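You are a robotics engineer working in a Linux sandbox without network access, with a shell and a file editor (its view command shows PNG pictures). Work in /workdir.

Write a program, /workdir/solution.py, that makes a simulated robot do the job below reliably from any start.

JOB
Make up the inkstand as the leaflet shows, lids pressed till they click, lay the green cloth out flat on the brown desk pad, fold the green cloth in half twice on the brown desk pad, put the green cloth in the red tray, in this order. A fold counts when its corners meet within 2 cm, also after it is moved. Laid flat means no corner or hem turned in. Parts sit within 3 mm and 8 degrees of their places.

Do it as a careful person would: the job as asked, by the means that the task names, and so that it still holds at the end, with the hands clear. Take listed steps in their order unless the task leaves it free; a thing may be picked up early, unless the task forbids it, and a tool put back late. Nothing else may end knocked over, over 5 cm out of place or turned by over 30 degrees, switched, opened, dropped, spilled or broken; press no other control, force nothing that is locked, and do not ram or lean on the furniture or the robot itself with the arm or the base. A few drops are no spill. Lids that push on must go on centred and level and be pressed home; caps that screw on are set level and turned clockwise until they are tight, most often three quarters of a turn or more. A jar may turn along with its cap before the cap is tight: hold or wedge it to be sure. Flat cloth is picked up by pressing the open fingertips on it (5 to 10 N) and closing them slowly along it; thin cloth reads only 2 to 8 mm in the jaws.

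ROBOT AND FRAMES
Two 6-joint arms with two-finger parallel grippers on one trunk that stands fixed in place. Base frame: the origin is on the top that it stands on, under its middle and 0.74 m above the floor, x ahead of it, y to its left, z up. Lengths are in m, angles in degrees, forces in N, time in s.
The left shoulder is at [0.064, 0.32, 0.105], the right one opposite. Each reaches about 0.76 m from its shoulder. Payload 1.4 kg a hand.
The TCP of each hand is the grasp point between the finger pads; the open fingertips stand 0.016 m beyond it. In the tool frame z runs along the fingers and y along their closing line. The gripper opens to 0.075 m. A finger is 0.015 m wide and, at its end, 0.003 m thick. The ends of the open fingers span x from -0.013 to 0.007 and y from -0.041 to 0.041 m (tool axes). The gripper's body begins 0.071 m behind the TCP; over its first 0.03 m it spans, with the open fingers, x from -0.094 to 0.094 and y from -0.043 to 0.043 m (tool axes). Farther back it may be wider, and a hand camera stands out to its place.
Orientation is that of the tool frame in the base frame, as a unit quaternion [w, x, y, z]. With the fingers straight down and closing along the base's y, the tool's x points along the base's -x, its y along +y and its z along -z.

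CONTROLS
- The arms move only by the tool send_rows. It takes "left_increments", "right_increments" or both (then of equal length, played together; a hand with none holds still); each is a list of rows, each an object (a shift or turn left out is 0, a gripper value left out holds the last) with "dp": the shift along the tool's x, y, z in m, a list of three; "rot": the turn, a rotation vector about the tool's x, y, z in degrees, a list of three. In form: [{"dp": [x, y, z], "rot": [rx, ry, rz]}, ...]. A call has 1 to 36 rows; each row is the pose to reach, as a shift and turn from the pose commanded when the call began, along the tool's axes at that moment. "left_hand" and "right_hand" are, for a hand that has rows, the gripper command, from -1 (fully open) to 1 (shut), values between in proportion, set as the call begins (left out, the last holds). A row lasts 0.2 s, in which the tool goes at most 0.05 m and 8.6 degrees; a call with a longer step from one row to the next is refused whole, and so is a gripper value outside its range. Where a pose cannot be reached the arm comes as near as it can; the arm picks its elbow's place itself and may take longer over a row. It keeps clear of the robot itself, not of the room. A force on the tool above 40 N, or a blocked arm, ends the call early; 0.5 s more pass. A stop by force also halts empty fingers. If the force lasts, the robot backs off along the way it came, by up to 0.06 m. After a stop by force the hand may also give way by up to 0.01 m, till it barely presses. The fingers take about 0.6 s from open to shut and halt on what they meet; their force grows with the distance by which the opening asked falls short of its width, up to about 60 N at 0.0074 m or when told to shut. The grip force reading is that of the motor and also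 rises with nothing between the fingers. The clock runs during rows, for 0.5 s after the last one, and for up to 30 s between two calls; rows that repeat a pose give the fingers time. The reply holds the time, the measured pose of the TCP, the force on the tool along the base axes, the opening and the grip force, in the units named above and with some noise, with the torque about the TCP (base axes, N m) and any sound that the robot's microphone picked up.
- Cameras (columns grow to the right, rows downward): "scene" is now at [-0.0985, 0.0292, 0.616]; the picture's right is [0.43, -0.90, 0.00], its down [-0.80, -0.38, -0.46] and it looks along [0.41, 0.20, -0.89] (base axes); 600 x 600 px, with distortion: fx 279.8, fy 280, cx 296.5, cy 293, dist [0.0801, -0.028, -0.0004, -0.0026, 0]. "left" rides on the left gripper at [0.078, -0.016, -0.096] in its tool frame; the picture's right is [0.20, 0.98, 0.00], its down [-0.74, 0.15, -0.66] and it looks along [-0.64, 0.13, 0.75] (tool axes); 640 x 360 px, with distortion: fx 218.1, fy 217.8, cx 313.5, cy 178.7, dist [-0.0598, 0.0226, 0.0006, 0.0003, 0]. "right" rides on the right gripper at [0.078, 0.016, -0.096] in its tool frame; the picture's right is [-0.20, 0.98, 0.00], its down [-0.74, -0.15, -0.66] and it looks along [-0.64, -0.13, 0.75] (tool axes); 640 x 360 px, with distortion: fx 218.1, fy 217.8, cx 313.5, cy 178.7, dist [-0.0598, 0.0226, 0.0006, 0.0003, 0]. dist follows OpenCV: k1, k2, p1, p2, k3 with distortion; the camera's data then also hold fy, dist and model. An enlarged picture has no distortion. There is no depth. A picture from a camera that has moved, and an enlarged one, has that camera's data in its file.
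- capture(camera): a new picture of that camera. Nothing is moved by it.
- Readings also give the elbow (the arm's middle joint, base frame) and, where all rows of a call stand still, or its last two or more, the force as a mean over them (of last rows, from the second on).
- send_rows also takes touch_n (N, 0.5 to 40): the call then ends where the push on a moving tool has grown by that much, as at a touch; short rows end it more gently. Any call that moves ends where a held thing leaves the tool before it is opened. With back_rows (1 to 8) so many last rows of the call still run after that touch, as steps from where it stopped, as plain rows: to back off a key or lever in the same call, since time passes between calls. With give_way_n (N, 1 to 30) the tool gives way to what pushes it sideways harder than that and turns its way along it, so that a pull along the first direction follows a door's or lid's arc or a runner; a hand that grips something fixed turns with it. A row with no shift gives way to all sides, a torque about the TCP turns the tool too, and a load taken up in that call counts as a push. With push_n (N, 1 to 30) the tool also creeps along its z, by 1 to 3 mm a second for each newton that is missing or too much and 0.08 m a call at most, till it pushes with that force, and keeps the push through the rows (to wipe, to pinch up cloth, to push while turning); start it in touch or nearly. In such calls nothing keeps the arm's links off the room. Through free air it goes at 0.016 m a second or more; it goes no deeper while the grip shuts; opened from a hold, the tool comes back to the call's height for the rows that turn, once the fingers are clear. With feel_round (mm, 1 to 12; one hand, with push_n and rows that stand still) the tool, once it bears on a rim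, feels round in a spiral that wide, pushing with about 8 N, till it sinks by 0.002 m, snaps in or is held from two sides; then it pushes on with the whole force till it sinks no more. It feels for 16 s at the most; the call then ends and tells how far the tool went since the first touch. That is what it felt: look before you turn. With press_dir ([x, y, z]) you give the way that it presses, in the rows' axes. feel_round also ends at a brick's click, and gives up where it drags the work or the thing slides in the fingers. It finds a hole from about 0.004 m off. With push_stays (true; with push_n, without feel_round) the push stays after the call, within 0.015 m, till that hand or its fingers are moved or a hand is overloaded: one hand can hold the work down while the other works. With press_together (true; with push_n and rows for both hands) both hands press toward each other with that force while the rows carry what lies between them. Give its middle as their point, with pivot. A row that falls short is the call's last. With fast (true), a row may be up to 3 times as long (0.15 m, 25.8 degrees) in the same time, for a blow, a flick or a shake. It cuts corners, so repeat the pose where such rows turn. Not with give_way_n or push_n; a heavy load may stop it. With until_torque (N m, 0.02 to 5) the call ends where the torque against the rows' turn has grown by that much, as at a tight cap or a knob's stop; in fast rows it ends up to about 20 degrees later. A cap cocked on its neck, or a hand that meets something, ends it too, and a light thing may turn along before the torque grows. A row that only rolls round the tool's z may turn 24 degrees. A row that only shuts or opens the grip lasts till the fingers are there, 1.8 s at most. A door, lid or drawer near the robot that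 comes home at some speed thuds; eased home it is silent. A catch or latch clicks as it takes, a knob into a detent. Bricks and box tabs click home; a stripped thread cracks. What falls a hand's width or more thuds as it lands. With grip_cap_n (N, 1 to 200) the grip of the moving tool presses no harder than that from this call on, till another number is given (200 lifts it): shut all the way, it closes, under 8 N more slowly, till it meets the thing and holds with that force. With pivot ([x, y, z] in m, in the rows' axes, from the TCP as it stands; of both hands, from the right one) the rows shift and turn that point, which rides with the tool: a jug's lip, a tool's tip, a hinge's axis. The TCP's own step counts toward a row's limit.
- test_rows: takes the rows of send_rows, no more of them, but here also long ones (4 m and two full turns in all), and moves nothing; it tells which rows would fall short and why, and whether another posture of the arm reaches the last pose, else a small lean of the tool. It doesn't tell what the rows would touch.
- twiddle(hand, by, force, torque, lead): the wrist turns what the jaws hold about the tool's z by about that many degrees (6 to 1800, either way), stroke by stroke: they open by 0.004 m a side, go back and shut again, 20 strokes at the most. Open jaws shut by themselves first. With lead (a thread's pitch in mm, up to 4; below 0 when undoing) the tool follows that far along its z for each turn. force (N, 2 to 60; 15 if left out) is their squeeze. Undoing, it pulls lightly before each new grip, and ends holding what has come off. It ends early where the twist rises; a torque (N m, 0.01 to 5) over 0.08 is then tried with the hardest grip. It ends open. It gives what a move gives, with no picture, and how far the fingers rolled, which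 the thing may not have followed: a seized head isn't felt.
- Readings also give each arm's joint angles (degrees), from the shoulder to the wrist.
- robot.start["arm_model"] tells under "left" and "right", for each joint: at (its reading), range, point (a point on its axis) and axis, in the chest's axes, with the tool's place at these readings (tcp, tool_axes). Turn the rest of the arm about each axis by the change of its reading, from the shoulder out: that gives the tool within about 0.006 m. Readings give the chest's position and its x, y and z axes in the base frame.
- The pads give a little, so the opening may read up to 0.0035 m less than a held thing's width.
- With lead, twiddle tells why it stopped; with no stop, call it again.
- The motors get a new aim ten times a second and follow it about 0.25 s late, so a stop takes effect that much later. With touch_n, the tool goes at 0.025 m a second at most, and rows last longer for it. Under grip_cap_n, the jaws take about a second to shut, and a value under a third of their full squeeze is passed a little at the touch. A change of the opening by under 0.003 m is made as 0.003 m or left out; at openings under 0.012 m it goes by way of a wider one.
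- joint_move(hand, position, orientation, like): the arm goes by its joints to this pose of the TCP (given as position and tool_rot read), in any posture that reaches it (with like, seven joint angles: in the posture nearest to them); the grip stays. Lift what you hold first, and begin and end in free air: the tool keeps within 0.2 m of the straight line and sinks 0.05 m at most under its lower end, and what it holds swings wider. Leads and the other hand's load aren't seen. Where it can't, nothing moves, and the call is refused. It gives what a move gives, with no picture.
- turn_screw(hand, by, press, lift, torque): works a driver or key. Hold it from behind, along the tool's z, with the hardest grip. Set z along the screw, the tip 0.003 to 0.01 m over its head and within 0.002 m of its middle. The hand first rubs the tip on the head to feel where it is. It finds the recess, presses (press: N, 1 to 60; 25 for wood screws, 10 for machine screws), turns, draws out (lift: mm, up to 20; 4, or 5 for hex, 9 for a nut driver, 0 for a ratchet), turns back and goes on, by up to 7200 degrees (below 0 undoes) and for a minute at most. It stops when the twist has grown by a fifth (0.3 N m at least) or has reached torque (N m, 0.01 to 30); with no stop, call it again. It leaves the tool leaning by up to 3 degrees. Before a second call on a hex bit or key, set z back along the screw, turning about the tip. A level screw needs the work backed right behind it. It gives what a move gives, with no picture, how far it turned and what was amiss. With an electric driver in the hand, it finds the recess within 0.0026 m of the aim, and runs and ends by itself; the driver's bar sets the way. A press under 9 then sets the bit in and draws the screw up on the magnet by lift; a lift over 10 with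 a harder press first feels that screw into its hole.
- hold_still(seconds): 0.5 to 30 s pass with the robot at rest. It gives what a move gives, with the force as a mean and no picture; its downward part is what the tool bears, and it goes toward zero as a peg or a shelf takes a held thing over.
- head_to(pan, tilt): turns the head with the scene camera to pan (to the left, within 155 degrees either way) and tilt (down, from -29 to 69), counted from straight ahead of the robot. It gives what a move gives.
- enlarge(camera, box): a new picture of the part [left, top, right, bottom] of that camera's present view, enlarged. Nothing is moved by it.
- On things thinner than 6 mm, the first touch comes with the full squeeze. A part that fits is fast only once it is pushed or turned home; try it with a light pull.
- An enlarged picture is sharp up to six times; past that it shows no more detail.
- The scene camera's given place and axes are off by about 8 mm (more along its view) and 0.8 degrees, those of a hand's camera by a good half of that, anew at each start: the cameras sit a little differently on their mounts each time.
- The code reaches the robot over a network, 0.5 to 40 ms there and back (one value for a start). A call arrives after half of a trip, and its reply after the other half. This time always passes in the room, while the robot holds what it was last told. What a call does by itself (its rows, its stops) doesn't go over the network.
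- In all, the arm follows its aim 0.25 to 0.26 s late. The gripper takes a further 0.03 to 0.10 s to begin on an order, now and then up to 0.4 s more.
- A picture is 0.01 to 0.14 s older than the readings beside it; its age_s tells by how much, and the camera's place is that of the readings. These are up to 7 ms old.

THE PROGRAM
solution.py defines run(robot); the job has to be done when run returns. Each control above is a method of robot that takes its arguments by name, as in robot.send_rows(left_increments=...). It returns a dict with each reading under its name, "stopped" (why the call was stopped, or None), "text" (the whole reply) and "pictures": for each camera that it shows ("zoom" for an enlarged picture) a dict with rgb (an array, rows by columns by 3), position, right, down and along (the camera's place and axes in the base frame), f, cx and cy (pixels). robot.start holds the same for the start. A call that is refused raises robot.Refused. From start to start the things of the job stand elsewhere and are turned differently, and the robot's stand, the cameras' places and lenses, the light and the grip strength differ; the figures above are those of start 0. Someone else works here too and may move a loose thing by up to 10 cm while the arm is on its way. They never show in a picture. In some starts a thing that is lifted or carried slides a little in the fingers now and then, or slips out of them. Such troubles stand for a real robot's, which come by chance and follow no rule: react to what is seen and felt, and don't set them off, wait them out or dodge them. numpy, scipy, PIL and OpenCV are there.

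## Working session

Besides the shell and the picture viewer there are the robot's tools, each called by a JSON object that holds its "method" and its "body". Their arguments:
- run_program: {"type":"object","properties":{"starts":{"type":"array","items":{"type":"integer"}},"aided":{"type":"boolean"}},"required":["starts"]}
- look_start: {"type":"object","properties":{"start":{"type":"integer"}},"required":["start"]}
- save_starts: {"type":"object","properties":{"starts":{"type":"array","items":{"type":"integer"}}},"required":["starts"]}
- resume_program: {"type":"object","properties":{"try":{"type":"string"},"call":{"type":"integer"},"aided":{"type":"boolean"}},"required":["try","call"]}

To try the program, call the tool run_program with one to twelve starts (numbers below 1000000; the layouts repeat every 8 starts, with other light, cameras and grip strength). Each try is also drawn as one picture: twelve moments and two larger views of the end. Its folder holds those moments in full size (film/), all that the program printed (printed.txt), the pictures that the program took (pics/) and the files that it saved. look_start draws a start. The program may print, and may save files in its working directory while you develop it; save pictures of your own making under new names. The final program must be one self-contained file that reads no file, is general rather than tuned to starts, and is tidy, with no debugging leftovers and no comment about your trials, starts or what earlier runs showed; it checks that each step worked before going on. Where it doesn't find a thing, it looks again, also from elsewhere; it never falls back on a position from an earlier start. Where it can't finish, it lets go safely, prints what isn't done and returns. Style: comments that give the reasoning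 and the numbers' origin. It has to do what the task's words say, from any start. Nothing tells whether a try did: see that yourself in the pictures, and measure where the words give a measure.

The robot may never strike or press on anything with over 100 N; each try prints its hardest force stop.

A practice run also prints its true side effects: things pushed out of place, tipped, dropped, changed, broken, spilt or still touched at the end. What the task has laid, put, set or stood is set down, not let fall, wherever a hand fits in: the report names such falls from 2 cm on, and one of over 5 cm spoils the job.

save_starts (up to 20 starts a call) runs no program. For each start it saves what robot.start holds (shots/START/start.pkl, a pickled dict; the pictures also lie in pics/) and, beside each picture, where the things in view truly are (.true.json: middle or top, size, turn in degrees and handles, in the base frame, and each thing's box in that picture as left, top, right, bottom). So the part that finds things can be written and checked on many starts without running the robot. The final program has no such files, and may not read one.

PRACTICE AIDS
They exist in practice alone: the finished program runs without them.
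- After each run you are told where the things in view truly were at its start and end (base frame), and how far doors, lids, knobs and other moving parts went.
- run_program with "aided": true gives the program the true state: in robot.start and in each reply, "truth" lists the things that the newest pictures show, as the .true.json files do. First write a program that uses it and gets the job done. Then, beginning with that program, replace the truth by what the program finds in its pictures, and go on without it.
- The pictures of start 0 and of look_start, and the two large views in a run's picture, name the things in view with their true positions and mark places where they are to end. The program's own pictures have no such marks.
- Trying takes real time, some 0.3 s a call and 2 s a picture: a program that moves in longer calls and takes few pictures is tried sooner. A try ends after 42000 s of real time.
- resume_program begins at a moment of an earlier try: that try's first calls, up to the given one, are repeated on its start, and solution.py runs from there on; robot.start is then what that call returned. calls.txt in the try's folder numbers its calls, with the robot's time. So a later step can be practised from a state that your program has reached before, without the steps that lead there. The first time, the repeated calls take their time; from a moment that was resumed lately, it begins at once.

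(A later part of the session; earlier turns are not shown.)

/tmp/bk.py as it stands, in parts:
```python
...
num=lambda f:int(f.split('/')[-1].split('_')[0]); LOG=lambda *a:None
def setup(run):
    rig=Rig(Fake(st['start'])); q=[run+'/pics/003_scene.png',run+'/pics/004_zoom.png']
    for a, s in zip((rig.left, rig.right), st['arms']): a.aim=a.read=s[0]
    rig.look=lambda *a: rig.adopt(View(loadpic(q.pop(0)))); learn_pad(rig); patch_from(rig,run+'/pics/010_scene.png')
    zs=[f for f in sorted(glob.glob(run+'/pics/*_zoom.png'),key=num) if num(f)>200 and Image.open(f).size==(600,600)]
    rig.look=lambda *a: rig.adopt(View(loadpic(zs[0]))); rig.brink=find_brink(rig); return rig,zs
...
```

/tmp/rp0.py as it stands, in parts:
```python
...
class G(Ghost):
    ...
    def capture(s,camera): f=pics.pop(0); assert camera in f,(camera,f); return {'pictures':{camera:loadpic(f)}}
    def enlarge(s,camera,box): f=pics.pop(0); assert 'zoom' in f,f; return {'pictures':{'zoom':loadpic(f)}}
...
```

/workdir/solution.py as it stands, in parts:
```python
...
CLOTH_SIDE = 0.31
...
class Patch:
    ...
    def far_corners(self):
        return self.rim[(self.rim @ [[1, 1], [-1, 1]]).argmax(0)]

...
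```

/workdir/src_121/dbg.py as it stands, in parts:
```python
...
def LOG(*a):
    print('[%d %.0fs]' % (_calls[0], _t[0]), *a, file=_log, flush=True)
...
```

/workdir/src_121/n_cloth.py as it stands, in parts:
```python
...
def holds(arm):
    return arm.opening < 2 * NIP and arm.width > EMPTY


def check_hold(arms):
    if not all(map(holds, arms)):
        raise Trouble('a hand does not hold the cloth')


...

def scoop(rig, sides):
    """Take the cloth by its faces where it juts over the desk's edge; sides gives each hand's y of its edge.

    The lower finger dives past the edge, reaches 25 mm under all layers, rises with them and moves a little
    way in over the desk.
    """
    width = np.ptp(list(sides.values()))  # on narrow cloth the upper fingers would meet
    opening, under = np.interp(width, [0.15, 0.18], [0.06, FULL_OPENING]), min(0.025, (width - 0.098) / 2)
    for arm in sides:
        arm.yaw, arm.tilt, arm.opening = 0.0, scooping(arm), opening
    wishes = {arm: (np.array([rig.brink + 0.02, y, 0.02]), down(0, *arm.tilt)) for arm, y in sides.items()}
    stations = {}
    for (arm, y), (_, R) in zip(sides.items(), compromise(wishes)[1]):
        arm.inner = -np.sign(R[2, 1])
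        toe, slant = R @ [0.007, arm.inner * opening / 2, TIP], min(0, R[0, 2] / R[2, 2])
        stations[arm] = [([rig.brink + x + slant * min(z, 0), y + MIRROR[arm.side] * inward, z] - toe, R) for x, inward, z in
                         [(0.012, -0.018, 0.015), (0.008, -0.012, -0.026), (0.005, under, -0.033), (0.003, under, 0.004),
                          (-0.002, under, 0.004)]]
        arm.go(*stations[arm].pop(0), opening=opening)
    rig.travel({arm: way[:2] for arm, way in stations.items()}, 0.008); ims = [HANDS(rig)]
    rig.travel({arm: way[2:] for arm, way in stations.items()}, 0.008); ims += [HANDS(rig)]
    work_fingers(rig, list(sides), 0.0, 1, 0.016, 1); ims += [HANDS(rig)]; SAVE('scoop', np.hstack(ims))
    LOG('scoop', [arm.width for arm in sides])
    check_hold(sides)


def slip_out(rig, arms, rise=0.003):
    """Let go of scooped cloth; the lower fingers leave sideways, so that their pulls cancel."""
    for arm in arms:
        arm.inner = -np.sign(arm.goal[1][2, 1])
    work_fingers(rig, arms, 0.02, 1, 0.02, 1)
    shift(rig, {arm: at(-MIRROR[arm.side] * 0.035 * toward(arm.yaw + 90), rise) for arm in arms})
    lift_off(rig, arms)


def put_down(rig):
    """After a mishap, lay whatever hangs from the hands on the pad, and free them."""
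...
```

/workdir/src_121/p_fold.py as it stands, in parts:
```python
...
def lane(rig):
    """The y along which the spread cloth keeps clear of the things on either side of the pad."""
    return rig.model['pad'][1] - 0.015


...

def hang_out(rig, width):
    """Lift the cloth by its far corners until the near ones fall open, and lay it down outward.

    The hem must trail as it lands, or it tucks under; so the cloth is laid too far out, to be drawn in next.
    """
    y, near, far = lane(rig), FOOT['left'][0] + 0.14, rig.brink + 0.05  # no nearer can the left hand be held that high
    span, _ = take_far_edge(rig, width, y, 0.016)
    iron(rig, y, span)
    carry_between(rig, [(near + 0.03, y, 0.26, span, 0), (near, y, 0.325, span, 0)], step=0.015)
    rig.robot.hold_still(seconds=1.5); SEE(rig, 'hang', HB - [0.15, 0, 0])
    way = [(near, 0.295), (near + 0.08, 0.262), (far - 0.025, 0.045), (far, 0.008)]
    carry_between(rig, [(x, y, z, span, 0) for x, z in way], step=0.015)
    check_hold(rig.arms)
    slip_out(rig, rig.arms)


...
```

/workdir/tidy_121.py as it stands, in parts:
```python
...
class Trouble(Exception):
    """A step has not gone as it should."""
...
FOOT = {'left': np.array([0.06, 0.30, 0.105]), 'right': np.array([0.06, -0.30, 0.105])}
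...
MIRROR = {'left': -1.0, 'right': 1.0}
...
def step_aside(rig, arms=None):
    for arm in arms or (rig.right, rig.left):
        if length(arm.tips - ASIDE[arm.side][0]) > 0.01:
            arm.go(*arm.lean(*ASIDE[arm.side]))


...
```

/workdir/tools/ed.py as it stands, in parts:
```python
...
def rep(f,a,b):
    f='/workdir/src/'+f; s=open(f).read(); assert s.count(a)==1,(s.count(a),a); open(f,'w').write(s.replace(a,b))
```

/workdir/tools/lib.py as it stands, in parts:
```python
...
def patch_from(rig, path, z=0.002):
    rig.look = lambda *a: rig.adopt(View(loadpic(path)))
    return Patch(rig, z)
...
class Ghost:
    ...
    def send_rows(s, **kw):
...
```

```bash
cd /workdir/runs; for s in 500 501 502 503 504 505 506 507 508 509 510 511; do python3 /tmp/seq2.py 121_start$s | cut -c1-900; done; for s in 500 502 503 504 506 507 508; do stat -c '%y %n' 121_start$s/film.png; done; cat /tmp/seq2.py; cat /tmp/zm.py
```

```text
121_start500 yPPPPPyPPPP-H-P----H---H----P--H-P-H--H--P-H--------------s9--
(1435, [3.6, 2.9, 2.9, 2.1, 0.9, 1.0, 0.9, 0.9, 3.0])
121_start501 -P-H-y-H-P--H--s9-----s9--------
(578, [3.6, 2.8, 3.2, 2.3, 1.0, 0.9, 1.0, 0.9, 1.0])
(637, [3.6, 2.9, 3.2, 2.2, 0.9, 1.0, 0.9, 1.0, 0.9])
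121_start502 PyP-H--s9-----s9--------
(421, [3.3, 2.8, 3.1, 2.1, 1.0, 0.9, 0.9, 0.9, 0.9])
(480, [3.3, 2.9, 3.2, 2.1, 0.9, 0.9, 0.9, 0.9, 1.0])
121_start503 PPPPPP-PPP-H---s9--------------
(665, [3.5, 2.8, 3.1, 2.4, 0.9, 0.9, 0.9, 0.9, 0.9])
121_start504 ---H--s9-----------s9--
(387, [3.6, 2.8, 3.1, 2.4, 0.9, 1.0, 0.9, 0.9, 0.9])
(500, [3.5, 3.0, 3.1, 2.2, 0.9, 0.9, 1.0, 0.9, 3.1])
121_start505 P-H--P-H--s9-----------s9x-
(499, [3.6, 2.7, 3.2, 2.3, 0.9, 0.9, 1.0, 0.9, 0.9])
(613, [3.5, 2.9, 3.1, 2.2, 0.9, 0.9, 0.9, 0.9, 3.1])
121_start506 --PP-H-P-H--s9----------PPPyy-yyP--H-P---H--s9-----------s10--
(521, [3.4, 2.7, 3.1, 2.2, 0.9, 0.9, 0.9, 0.9, 0.9])
(1062, [3.5, 2.7, 3.1, 2.2, 0.9, 0.9, 0.9, 0.9, 0.9])
(1176, [3.5, 2.9, 3.1, 2.1, 0.9, 1.0, 0.9, 0.9, 0.9, 3.1])
121_start507 PP-H----H--s9-----yPxPP--s15---s15-P-H-P--H----s9----PPP-H--s9-----P---H--s9-----PxxP--H--s9--------H-
(509, [3.6, 2.8, 3.1, 2.2, 0.9, 0.9, 1.0, 1.0, 0.9])
(741, [3.7, 2.7, 3.1, 2.4, 0.9, 0.9, 1.0, 0.9, 0.9, 1.3, 1.4, 3.1, 1.5, 1.4, 2.7])
(802, [3.7, 2.7, 3.2, 2.1, 0.9, 1.0, 0.9, 1.0, 0.9, 1.4, 1.3, 3.2, 1.3, 1.3, 2.8])
(1067, [3.7, 2.8, 3.1, 2.4, 0.9, 0.9, 0.9, 1.0, 0.9])
121_start508 --P--s15--s15----s15---s15-P--s15----s15--P--H--------PPPPyP---H-------s15-P--s15---s15-y--s15----P-s15---s15-P-s15---s15-y-------P--s15----P--H-
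(353, [3.5, 2.7, 3.1, 2.2, 0.9, 0.9, 0.9, 0.9, 0.9, 1.3, 1.3, 3.2, 1.3, 1.3, 2.7])
(403, [3.4, 2.8, 3.1, 2.1, 0.9, 0.9, 0.9, 1.0, 0.9, 1.3, 1.3, 3.1, 1.3, 1.3, 2.8])
(502, [3.4, 2.7, 3.2, 2.1, 0.9, 0.9, 0.9, 1.0, 0.9, 1.3, 1.3, 3.1, 1.3, 1.4, 2.7])
(568, [3.4, 2.7, 3.1, 2.2, 0.9, 0.9, 0.9, 0.9, 0.9, 1.3, 1.3, 3.2, 1.3, 1.3, 2.8])
121_start509 --PP-H---H---------H--s9--------------
(651, [3.7, 2.7, 3.2, 2.1, 0.9, 1.0, 0.9, 0.9, 0.9])
121_start510 P--s20P-H--s9-----------s10--
(344, [3.6, 2.8, 3.1, 2.3, 1.0, 0.9, 0.9, 0.9, 0.9, 6.1, 3.2, 3.7, 3.7, 0.9, 1.8, 1.8, 1.3, 2.9, 1.3, 3.0])
(469, [3.4, 2.7, 3.2, 2.1, 0.9, 0.9, 0.9, 0.9, 1.0])
(583, [3.6, 2.9, 3.2, 2.1, 0.9, 0.9, 0.9, 0.9, 1.0, 3.1])
121_start511 --yPP-H----H--------------s10--
(677, [3.6, 2.9, 3.2, 2.1, 1.0, 0.9, 0.9, 0.9, 1.0, 3.1])
1970-01-01 00:00:00.000000000 +0000 121_start500/film.png
1970-01-01 00:00:00.000000000 +0000 121_start502/film.png
1970-01-01 00:00:00.000000000 +0000 121_start503/film.png
1970-01-01 00:00:00.000000000 +0000 121_start504/film.png
1970-01-01 00:00:00.000000000 +0000 121_start506/film.png
1970-01-01 00:00:00.000000000 +0000 121_start507/film.png
1970-01-01 00:00:00.000000000 +0000 121_start508/film.png
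import sys,glob
for run in sys.argv[1:]:
    L=[l.split() for l in open('/workdir/runs/%s/calls.txt'%run) if l[0].isdigit()]
    t=[float(l[1]) for l in L]; cyc=[]
    for i in range(255,len(L)):
        if L[i][3]=='capture': cyc.append([int(L[i][0]),[]])
        elif cyc and L[i][3]!='enlarge': cyc[-1][1].append(round(t[i]-t[i-1],1) if L[i][3]=='send_rows' else -1)
    out=''; ex=[]
    for n,c in cyc:
        if not c: k=''
        elif -1 in c: k='H'
        elif len(c)>8 and all(0.8<=x<=1.05 for x in c[4:8]): k='s%d'%len(c); ex.append((n,c))
        elif c[0]>7: k='P' if len(c)>23 and max(c[-8:-4])>8 else 'x' if len(c)<16 else 'y'
        else: k='-'
        out+=k
    print(run,out[:700]); print(*ex[:4],sep='\n')
import sys,glob,numpy as np,cv2
from PIL import Image
run,lo,hi,cols,size=sys.argv[1],*map(int,sys.argv[2:6]); out=sys.argv[6] if len(sys.argv)>6 else 'm'
num=lambda f:int(f.split('/')[-1].split('_')[0])
fs=[f for f in sorted(glob.glob('/workdir/runs/%s/pics/*_zoom.png'%run),key=num) if lo<=num(f)<=hi and Image.open(f).size==(600,600)]
fs=[f for k,f in enumerate(fs) if k==0 or num(f)-num(fs[k-1])>2]
ims=[]
for f in fs:
    im=np.array(Image.open(f).convert('RGB').resize((size,size),Image.LANCZOS)); cv2.putText(im,str(num(f)),(2,12),0,0.45,(255,255,0),1); ims.append(im)
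ims+=[ims[0]*0]*(-len(ims)%cols)
Image.fromarray(np.vstack([np.hstack(ims[k:k+cols]) for k in range(0,len(ims),cols)])).save('/workdir/pics/%s.png'%out); print(len(fs))
```

```bash
cd /workdir/runs; tail -3 121_start507/calls.txt; grep -n "hold_still" 121_start507/calls.txt | tail -2; python3 /tmp/zm.py 121_start507 1660 1900 6 260 m; python3 /tmp/zm.py 121_start508 240 1000 8 200 m2
```

```text
1953 3426.2 s capture
1954 3426.4 s capture
1955 3426.6 s capture
1634:1634 3079.4 s hold_still
1797:1797 3379.5 s hold_still
13
41
```

View /workdir/pics/m.png

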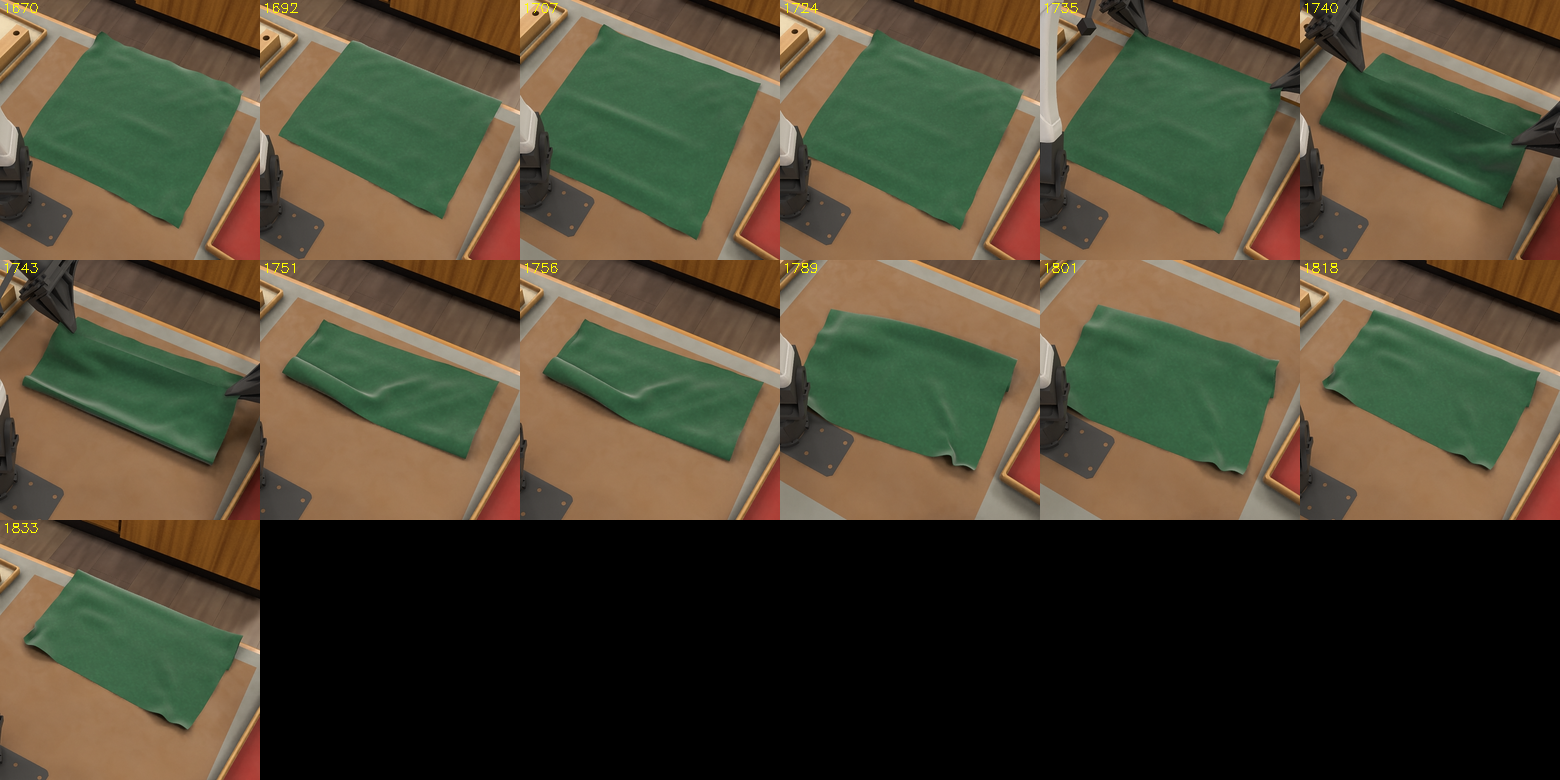

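View /workdir/pics/m2.png

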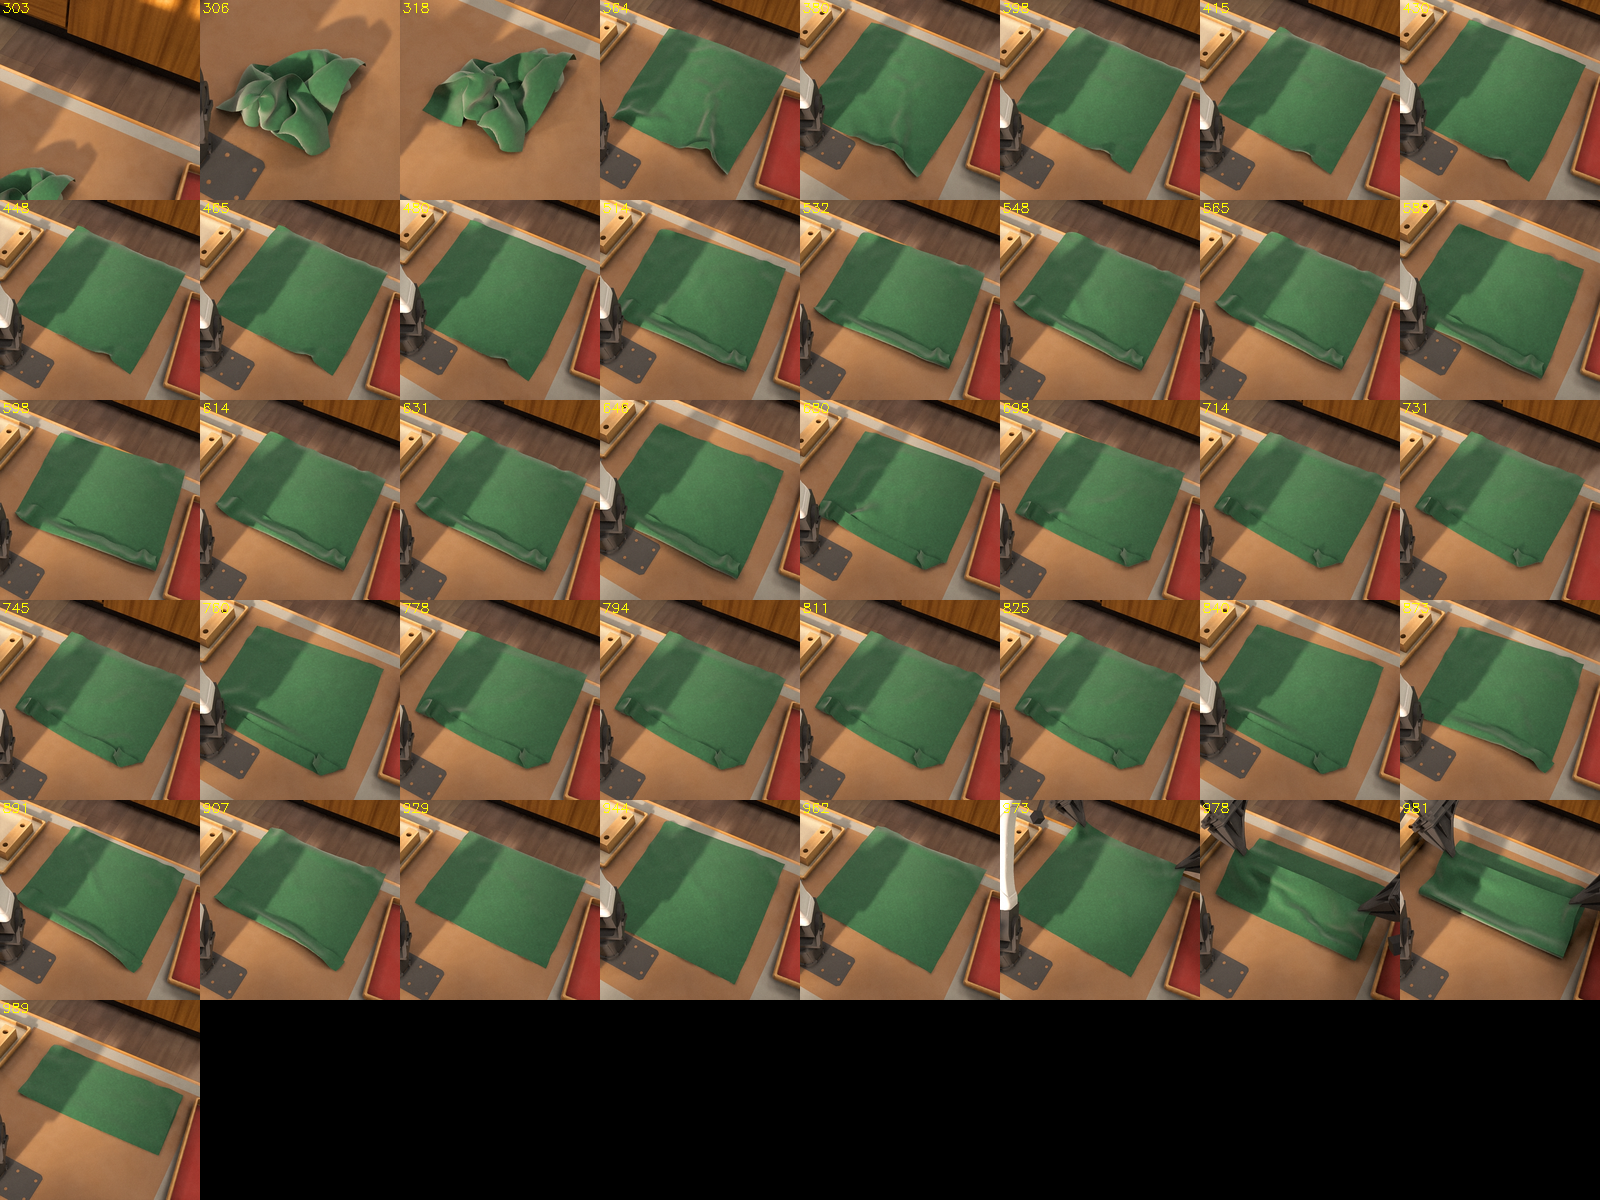

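```bash
cd /workdir; sed -n 352,372p runs/121_start508/calls.txt | tr '\n' ';'; ls runs/121_start508 | head; cat /tmp/bk.py; grep -n "^def check_hold" -A22 src/n_cloth.py; grep -n "^def holds" -A8 src/n_cloth.py; grep -n "^def find_brink" -A26 src/*.py | cut -d- -f3- ; grep -n "def study_base" -A32 src/g_ink.py
```

```text
352 585.9 s send_rows;353 585.9 s capture;354 586.0 s enlarge;355 589.5 s send_rows;356 592.2 s send_rows;357 595.3 s send_rows;358 597.5 s send_rows;359 598.4 s send_rows;360 599.3 s send_rows;361 600.2 s send_rows;362 601.1 s send_rows;363 602.0 s send_rows;364 603.3 s send_rows;365 604.6 s send_rows;366 607.8 s send_rows;367 609.1 s send_rows;368 610.4 s send_rows;369 613.1 s send_rows;370 613.1 s capture;371 613.3 s enlarge;372 617.2 s send_rows;calls.txt
film
film.png
pics
printed.txt
solution.py
exec(open('/workdir/tools/lib.py').read())
st=pickle.load(open('/workdir/runs/117_start202/mark_ink.pkl','rb'))
num=lambda f:int(f.split('/')[-1].split('_')[0]); LOG=lambda *a:None
def setup(run):
    rig=Rig(Fake(st['start'])); q=[run+'/pics/003_scene.png',run+'/pics/004_zoom.png']
    for a, s in zip((rig.left, rig.right), st['arms']): a.aim=a.read=s[0]
    rig.look=lambda *a: rig.adopt(View(loadpic(q.pop(0)))); learn_pad(rig); patch_from(rig,run+'/pics/010_scene.png')
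    zs=[f for f in sorted(glob.glob(run+'/pics/*_zoom.png'),key=num) if num(f)>200 and Image.open(f).size==(600,600)]
    rig.look=lambda *a: rig.adopt(View(loadpic(zs[0]))); rig.brink=find_brink(rig); return rig,zs
if __name__=='__main__':
    run='/workdir/runs/119_start403'; rig,zs=setup(run); print(rig.model['pad'],rig.brink)
    for f in zs:
        if num(f) in (436,453,574,716,765,779,797,846,910,927,942,959,973,1005,1020,1115,1130,1152,1199,1214,1447):
            P=patch_from(rig,f); far=P.rim[P.rim[:,0]>rig.brink-0.012]
            print(num(f),((P.far_corners()[:,0]-rig.brink)*1000).round(),'near x %.3f'%P.rim[:,0].min(),'area %.2f'%(P.area/.31**2),[round((far[np.abs(far[:,1]-y)<0.01,0].max()-rig.brink)*1000,1) if (np.abs(far[:,1]-y)<0.01).any() else None for y in np.arange(0.06,0.36,0.04)])
189:def check_hold(arms):
190-    if not all(map(holds, arms)):
191-        raise Trouble('a hand does not hold the cloth')
192-
193-
194-def let_go(rig, arms, opening=0.04):
195-    rig.play({arm: [arm.goal] * 3 for arm in arms}, {arm: opening for arm in arms}, rest=0)
196-    lift_off(rig, arms)
197-
198-
199-def slide(rig, spots, pivot, goal, angle):
200-    """Press the hands on their spots of the cloth and draw it over the desk.
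201-
202-    Its point pivot comes to the goal while it turns by the angle. The hands lean from the start as
203-    they must at the end, and part a little, which keeps the cloth between them taut. The soft
204-    wrists trail; part of that is made up for, and the rest they catch up as they slowly ease off.
205-    """
206-    for arm, spot in spots.items():
207-        arm.yaw, arm.tilt, arm.opening = arm.outward(spot) - angle / 2, (0, 0, 0), 0.004
208-    places = np.linspace([*pivot, 0], [*goal, angle], 2 + int(abs(angle) / 12))
209-    for where in places[[-1, 0]]:
210-        wishes = {arm: (placed(at(spot - pivot, 0), where), down(arm.yaw + where[2], *arm.tilt)) for arm, spot in spots.items()}
211-        for arm, (_, R) in zip(spots, compromise(wishes)[1]):
185:def holds(arm):
186-    return arm.opening < 2 * NIP and arm.width > EMPTY
187-
188-
189-def check_hold(arms):
190-    if not all(map(holds, arms)):
191-        raise Trouble('a hand does not hold the cloth')
192-
193-
src/d_cal.py:147:def find_brink(rig):
    """The x of the desk's front edge, where its bright rim gives way to the floor."""
    pad = rig.model['pad']
    plan = Plan(pad[:2] + [PAD_SIDE / 2 + 0.01, -0.17], pad[:2] + [PAD_SIDE / 2 + 0.10, 0.15], 0.0005)
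    light = np.median(plan.picture(rig.look(at(plan.xy, 0.0)), 0.0)[0][..., 0], axis=1) ** 2
    return plan.xy[ndimage.gaussian_filter1d(light, 2, order=1).argmin(), 0, 0]


def step_aside(rig, arms=None):
    for arm in arms or (rig.right, rig.left):
        if length(arm.tips - ASIDE[arm.side][0]) > 0.01:
            arm.go(*arm.lean(*ASIDE[arm.side]))


def beside_pad(rig, height):
    """Balls that fill the front of the desk to the left of the pad, where the parts tray stands."""
    plan = Plan((0.04, PAD_SIDE / 2 + 0.035), (0.21, 0.50), 0.04)
    spots = placed(at(plan.xy.reshape(-1, 2), height - 0.035), rig.model['pad'])
    return np.c_[spots, np.full(len(spots), 0.035)]


def calibrate_arm(arm, heap):
    """Show the hand its fingertips over bare spots of the pad, and then the pad from many sides."""
    pad = arm.rig.model['pad']
    spots = [placed([x, -MIRROR[arm.side] * y, 0.035], pad) for y in (0.11, 0.15, 0.05) for x in (0.14, 0.07, 0.0)]
    for spot in sorted(spots, key=lambda spot: -min(length(heap.rim - spot[:2]).min(), 0.08))[:3]:
        arm.go(*arm.lean(spot, arm.outward(spot)))
520:    def study_base(self):
521-        """Refine the arm's model where it matters most, from views (along, z, yaw, pitch) of the base's holes."""
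522-        arm, model = self.arm, self.rig.model
523-        views = [(0.0, 0.09, -60, 0), (0.02, 0.08, 0, 0), (-0.01, 0.10, 50, 0), (0.08, 0.09, 0, 12)]
524-        for name in ('base', 'base again', 'base once more'):
525-            self.survey()
526-            model.add(name, self.base[:3], [0.005, 0.005, 1.5])
527-            poses = [(placed([along, 0, z], self.base), down(arm.outward(self.base) + yaw, pitch))
528-                     for along, z, yaw, pitch in views]
529-            if learn_from(arm, poses, name, BASE_OUTLINE, PALE_WOOD, 0.25, 0.8) >= 3:
530-                return self.note_base(np.r_[model[name], 0, 0, 0])
531-            self.base = None  # it has been moved meanwhile
532-        self.survey()
533-
534-    def make_up(self):
535-        self.survey(self.parts)
536-        del self.rig.obstacles['parts tray']  # each part is now known by itself
537-        self.study_base()
538-        for part in self.parts:
539-            for _ in range(6):
540-                try:
541-                    self.pick(part)
542-                    self.place(part)
543-                    break
544-                except MISHAPS as trouble:
545-                    SAVE('trouble', self.arm.look().rgb); MARK(self.rig, 'ink%d' % _calls[0], ink=([(p.where, p.seated) for p in self.parts], self.base))
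546-                    LOG('TROUBLE', trouble, WHERE(trouble), self.arm.width, self.arm.tips, TRUE(part))
547-                    part.upset = True
548-                    with contextlib.suppress(Trouble):
549-                        self.back_off(part)
550-            else:
551-                raise Trouble('the %s is not in its place' % part.name)
552-        self.rig.obstacles.pop('heap', None)
```

```bash
cd /workdir; cmp solution.py tidy_121.py && echo tidy; grep -n "^def work_fingers" -A12 src/n_cloth.py; grep -n "EMPTY\b" src/*.py | head -4; cat > /tmp/q.py <<'EOF'
__name__='x'; exec(open('/tmp/bk.py').read())
for s in (508,500,507,502,504):
    rig,zs=setup('/workdir/runs/121_start%d'%s); print(s,rig.model['pad'].round(4),round(rig.brink,4),round(rig.brink-rig.model['pad'][0],4))
    if s in (508,507):
      for f in zs:
        if num(f) in ((364,415,514,580,907,962) if s==508 else (1789,1801,1818,1833)):
            P=patch_from(rig,f); print('  ',num(f),((P.far_corners()[:,0]-rig.brink)*1000).round(),'near x %.3f'%P.rim[:,0].min(),'area %.2f'%(P.area/CLOTH_SIDE**2))
EOF
timeout 100 python3 /tmp/q.py
```

```text
tidy
137:def work_fingers(rig, arms, opening, meet, step, rest=0, cap=200):
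138-    """Open or shut pressing fingers; meet 1 keeps the inner one still, 0 their middle.
139-
140-    They go in steps, because a lower layer of cloth only follows fingers that are slow.
141-    """
142-    starts = {arm: (*arm.goal, arm.opening) for arm in arms}
143-    steps = max(1, int(np.ceil(max(abs(arm.opening - opening) for arm in arms) / step)))
144-    for share in np.arange(1, steps + 1) / steps:
145-        closed = {arm: share * (start[2] - opening) for arm, start in starts.items()}
146-        poses = {arm: [(p + meet * arm.inner * R[:, 1] * closed[arm] / 2, R)] for arm, (p, R, _) in starts.items()}
147-        openings = {arm: start[2] - closed[arm] for arm, start in starts.items()}
148-        for _ in range(3):
149-            try:
src/c_rig.py:275:                arm.aim, arm.read, arm.width = path[-1], path[-1], max(arm.opening, 2 * EMPTY)
src/m_cloth.py:9:EMPTY = 0.0008  # half of what one layer reads between shut fingers
src/n_cloth.py:186:    return arm.opening < 2 * NIP and arm.width > EMPTY
508 [0.1909 0.2192 0.4109] 0.4374 0.2465
   364 [  4. -11.] near x 0.139 area 0.91
   415 [ 5. 15.] near x 0.141 area 0.95
   514 [-32. -71.] near x 0.118 area 0.85
   580 [-70. -94.] near x 0.086 area 0.84
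   907 [11.  7.] near x 0.170 area 0.85
   962 [10.  5.] near x 0.136 area 1.00
500 [0.1932 0.2146 0.7393] 0.4397 0.2465
507 [0.1969 0.2068 0.6751] 0.4434 0.2465
   1789 [-113. -176.] near x 0.093 area 0.64
   1801 [-116. -163.] near x 0.098 area 0.64
   1818 [-18. -34.] near x 0.213 area 0.66
   1833 [14.  9.] near x 0.247 area 0.65
502 [0.1975 0.2118 0.3728] 0.444 0.2465
504 [ 0.1951  0.2194 -0.3878] 0.4416 0.2465
```

```bash
cd /workdir; cat > solution.py <<'EOF'
import numpy as np
from PIL import Image
def run(robot):
    rows = []
    for k in range(2):
        ims = [robot.capture(camera=c)['pictures'][c]['rgb'] for c in ('left', 'right')]
        z = robot.enlarge(camera='scene', box=[220, 150, 460, 330])['pictures']['zoom']['rgb']
        ims.append(np.array(Image.fromarray(z).resize((480, 360))))
        rows.append(np.hstack(ims))
        if k == 0:
            for v in (-0.6, -0.2, 0.2, 0.6, 1):
                r = robot.send_rows(left_increments=[{}], right_increments=[{}], left_hand=v, right_hand=v)
            print(r['left_width'], r['right_width'], r['left_position'], r['right_position'])
    Image.fromarray(np.vstack(rows).astype(np.uint8)).save('scoop.png')
EOF
```

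```text
(no output)
```

{"method": "resume_program", "body": {"try": "121_start508", "call": 358}}

```text
start 508: the program ran to its end; ended at 605 s after 11 calls; force stops 0; side effects: signing cloth is still touched; picture: runs/122_start508/film.png
truly, at the start (base frame, m): inkstand base middle [0.097, 0.565, 0.015], turned 79.0 degrees; inkwell middle [0.264, 0.61, 0.027], turned 95.0 degrees; pen socket middle [0.358, 0.501, 0.022], turned 90.0 degrees; desk pen middle [0.336, 0.45, 0.066], turned 90.0 degrees; inkwell middle [0.336, 0.61, 0.027], turned 86.0 degrees; pen socket middle [0.242, 0.501, 0.022], turned 90.0 degrees; desk pen middle [0.264, 0.45, 0.066], turned 90.0 degrees; sand shaker middle [0.3, 0.501, 0.028], turned 90.0 degrees; inkwell lid middle [0.336, 0.55, 0.015], turned 90.0 degrees; inkwell lid middle [0.264, 0.55, 0.015], turned 90.0 degrees; green cloth middle [0.185, 0.217, 0.025], its own corners [[0.276, 0.157, 0.006], [0.256, 0.236, 0.001], [0.128, 0.3, 0.001], [0.152, 0.144, 0.001]], 18% lying open; brown desk pad top [0.2, 0.215, 0.0], turned 90.0 degrees; red tray inside top [0.287, -0.12, 0.005], turned 97.0 degrees; red tray middle [0.287, -0.12, 0.011], turned 97.0 degrees; inkstand leaflet middle [-0.144, 0.504, 0.133], turned 88.0 degrees; inkstand parts tray middle [0.3, 0.535, 0.019], turned 90.0 degrees
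truly, at the end (base frame, m): inkstand base middle [0.04, 0.582, 0.015], turned 79.0 degrees; inkwell middle [0.03, 0.535, 0.034], turned 79.0 degrees; pen socket middle [0.06, 0.678, 0.029], turned 107.0 degrees; desk pen middle [0.019, 0.489, 0.079], turned 164.0 degrees; inkwell middle [0.05, 0.628, 0.034], turned 79.0 degrees; pen socket middle [0.02, 0.486, 0.029], turned 108.0 degrees; desk pen middle [0.06, 0.678, 0.079], turned 143.0 degrees; sand shaker middle [0.04, 0.581, 0.035], turned 113.0 degrees; inkwell lid middle [0.05, 0.628, 0.056], turned -171.0 degrees; inkwell lid middle [0.03, 0.535, 0.056], turned 136.0 degrees; green cloth middle [0.311, 0.204, 0.002], its own corners [[0.442, 0.068, 0.049], [0.462, 0.355, -0.004], [0.158, 0.352, 0.011], [0.154, 0.052, 0.001]], 94% lying open; brown desk pad top [0.2, 0.215, 0.0], turned 90.0 degrees; red tray inside top [0.287, -0.12, 0.005], turned 97.0 degrees; inkstand parts tray middle [0.3, 0.535, 0.019], turned 90.0 degrees; red tray middle [0.287, -0.12, 0.011], turned 97.0 degrees
0.0 0.0018 [0.4445, 0.3138, 0.0632] [0.4546, 0.0813, 0.0439]
```

```bash
cd /workdir; cp tidy_121.py solution.py; f=$(ls runs/122*/scoop.png); cp $f pics/scoop.png; echo $f
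```

```text
runs/122_start508/scoop.png
```

View /workdir/pics/scoop.png

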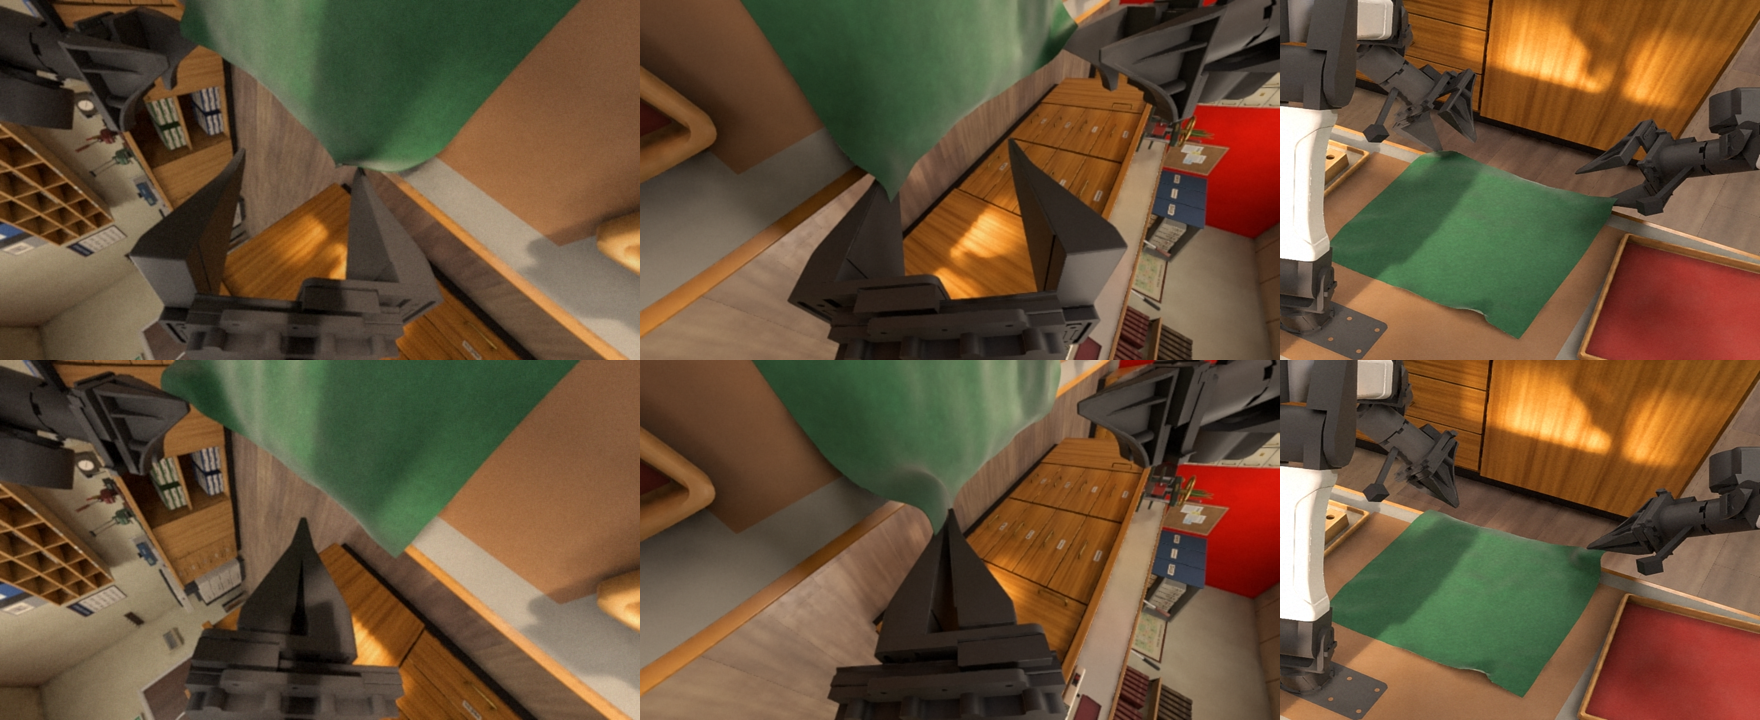

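```bash
cd /workdir; cat > /tmp/e3.py <<'EOF'
exec(open('/workdir/tools/ed.py').read())
rep('n_cloth.py', 'def scoop(rig, sides):', 'def reach_under(rig, sides):')
rep('n_cloth.py', """    LOG('scoop', [arm.width for arm in sides])
    check_hold(sides)
""", """    LOG('scoop', [arm.width for arm in sides])


def scoop(rig, sides):
    \"\"\"Get both hands to hold the jutting cloth. One that shuts on nothing reaches a third of its way farther in.\"\"\"
    for _ in range(3):
        reach_under(rig, sides)
        if all(map(holds, sides)):
            return
        sides = {arm: y if holds(arm) else y + MIRROR[arm.side] * 0.009 for arm, y in sides.items()}
        slip_out(rig, list(sides))
        step_aside(rig)
    raise Trouble('a hand does not hold the cloth')
""")
rep('p_fold.py', "def hang_out(rig, width):", "def hang_out(rig, width, hidden):")
rep('p_fold.py', """so the cloth is laid too far out, to be drawn in next.
    \"\"\"
    y, near, far = lane(rig), FOOT['left'][0] + 0.14, rig.brink + 0.05  # no nearer can the left hand be held that high
""", """so the cloth is laid too far out, to be drawn in next.
    But the length that is hidden may be a flap under the far edge, whose weight would then pull all off the desk.
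    \"\"\"
    y, near = lane(rig), FOOT['left'][0] + 0.14  # no nearer can the left hand be held that high
    far = rig.brink + np.interp(hidden, [0.06, 0.11], [0.05, -0.04])
""")
rep('p_fold.py', "                hang_out(rig, width)", "                hang_out(rig, width, CLOTH_SIDE - patch.area / width)")
EOF
python3 /tmp/e3.py && python3 tools/final.py | tail -4 && cp solution.py tidy_123.py && diff tidy_121.py solution.py; tail -12 solution.py
cat >> solution.py <<'EOF'


class _Enough(BaseException):
    pass


_run, _reach, _hang, _inspect = run, reach_under, hang_out, inspect


def run(robot):
    global reach_under, hang_out, inspect
    if 'truth' not in robot.start:
        return _run(robot)
    done = []

    def reach_under(rig, sides):
        _reach(rig, sides)
        print('scoop %.0f s' % rig.time, [(a.side, round(y, 3), a.width) for a, y in sides.items()])

    def hang_out(rig, width, hidden):
        print('hang %.0f s hidden %.3f' % (rig.time, hidden))
        _hang(rig, width, 0.11)
        done.append(1)
        print('hung %.0f s' % rig.time)

    def inspect(rig):
        patch = _inspect(rig)
        if done or rig.time > 720:
            raise _Enough
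        return patch
    with contextlib.suppress(_Enough):
        _run(robot)
EOF
python3 -m py_compile solution.py
```

```text
unused methods []
unused attributes []
2688 lines; 0 over 130; longest 128
semicolon 2035 wishes gives each arm's (point, R); the turns are kept small and near to those before.
2227c2227
< def scoop(rig, sides):
---
> def reach_under(rig, sides):
2249c2249,2260
<     check_hold(sides)
---
> 
> 
> def scoop(rig, sides):
>     """Get both hands to hold the jutting cloth. One that shuts on nothing reaches a third of its way farther in."""
>     for _ in range(3):
>         reach_under(rig, sides)
>         if all(map(holds, sides)):
>             return
>         sides = {arm: y if holds(arm) else y + MIRROR[arm.side] * 0.009 for arm, y in sides.items()}
>         slip_out(rig, list(sides))
>         step_aside(rig)
>     raise Trouble('a hand does not hold the cloth')
2459c2470
< def hang_out(rig, width):
---
> def hang_out(rig, width, hidden):
2462a2474
>     But the length that is hidden may be a flap under the far edge, whose weight would then pull all off the desk.
2464c2476,2477
<     y, near, far = lane(rig), FOOT['left'][0] + 0.14, rig.brink + 0.05  # no nearer can the left hand be held that high
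---
>     y, near = lane(rig), FOOT['left'][0] + 0.14  # no nearer can the left hand be held that high
>     far = rig.brink + np.interp(hidden, [0.06, 0.11], [0.05, -0.04])
2528c2541
<                 hang_out(rig, width)
---
>                 hang_out(rig, width, CLOTH_SIDE - patch.area / width)
                raise
            put_down(rig)


def run(robot):
    rig = Rig(robot)
    steps = ['make up the inkstand', 'lay the cloth out flat', 'fold the cloth twice', 'put the cloth in the tray']
    try:
        do_job(rig, steps)
    except MISHAPS as trouble:
        print('Not done: %s (%s).' % (', '.join(steps), trouble))
        put_down(rig) if rig.brink else withdraw(rig, rig.arms)
```

{"method": "run_program", "body": {"starts": [508], "aided": true}}

```text
start 508: the program ran to its end; ended at 738 s after 418 calls; force stops 0; side effects: none; picture: runs/123_start508/film.png
truly, at the start (base frame, m): inkstand base middle [0.097, 0.565, 0.015], turned 79.0 degrees; inkwell middle [0.264, 0.61, 0.027], turned 95.0 degrees; pen socket middle [0.358, 0.501, 0.022], turned 90.0 degrees; desk pen middle [0.336, 0.45, 0.066], turned 90.0 degrees; inkwell middle [0.336, 0.61, 0.027], turned 86.0 degrees; pen socket middle [0.242, 0.501, 0.022], turned 90.0 degrees; desk pen middle [0.264, 0.45, 0.066], turned 90.0 degrees; sand shaker middle [0.3, 0.501, 0.028], turned 90.0 degrees; inkwell lid middle [0.336, 0.55, 0.015], turned 90.0 degrees; inkwell lid middle [0.264, 0.55, 0.015], turned 90.0 degrees; green cloth middle [0.185, 0.217, 0.025], its own corners [[0.276, 0.157, 0.006], [0.256, 0.236, 0.001], [0.128, 0.3, 0.001], [0.152, 0.144, 0.001]], 18% lying open; brown desk pad top [0.2, 0.215, 0.0], turned 90.0 degrees; red tray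 inside top [0.287, -0.12, 0.005], turned 97.0 degrees; red tray middle [0.287, -0.12, 0.011], turned 97.0 degrees; inkstand leaflet middle [-0.144, 0.504, 0.133], turned 88.0 degrees; inkstand parts tray middle [0.3, 0.535, 0.019], turned 90.0 degrees
truly, at the end (base frame, m): inkstand base middle [0.097, 0.565, 0.015], turned 79.0 degrees; inkwell middle [0.087, 0.517, 0.034], turned 79.0 degrees; pen socket middle [0.116, 0.661, 0.029], turned 103.0 degrees; desk pen middle [0.078, 0.471, 0.079], turned 157.0 degrees; inkwell middle [0.106, 0.612, 0.034], turned 79.0 degrees; pen socket middle [0.079, 0.469, 0.029], turned 127.0 degrees; desk pen middle [0.116, 0.661, 0.079], turned 134.0 degrees; sand shaker middle [0.097, 0.564, 0.035], turned 92.0 degrees; inkwell lid middle [0.106, 0.612, 0.056], turned 160.0 degrees; inkwell lid middle [0.087, 0.517, 0.056], turned 163.0 degrees; green cloth middle [0.238, 0.22, 0.004], its own corners [[0.165, 0.121, 0.034], [0.398, 0.169, 0.001], [0.373, 0.29, 0.005], [0.164, 0.262, 0.005]], 55% lying open; brown desk pad top [0.2, 0.215, 0.0], turned 90.0 degrees; red tray inside top [0.287, -0.12, 0.005], turned 97.0 degrees; inkstand parts tray middle [0.3, 0.535, 0.019], turned 90.0 degrees; red tray middle [0.287, -0.12, 0.011], turned 97.0 degrees
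```

```bash
cd /workdir; cp tidy_123.py solution.py; cat runs/123_start508/printed.txt; python3 /tmp/zm.py 123_start508 300 600 4 380 m
```

```text
6
```

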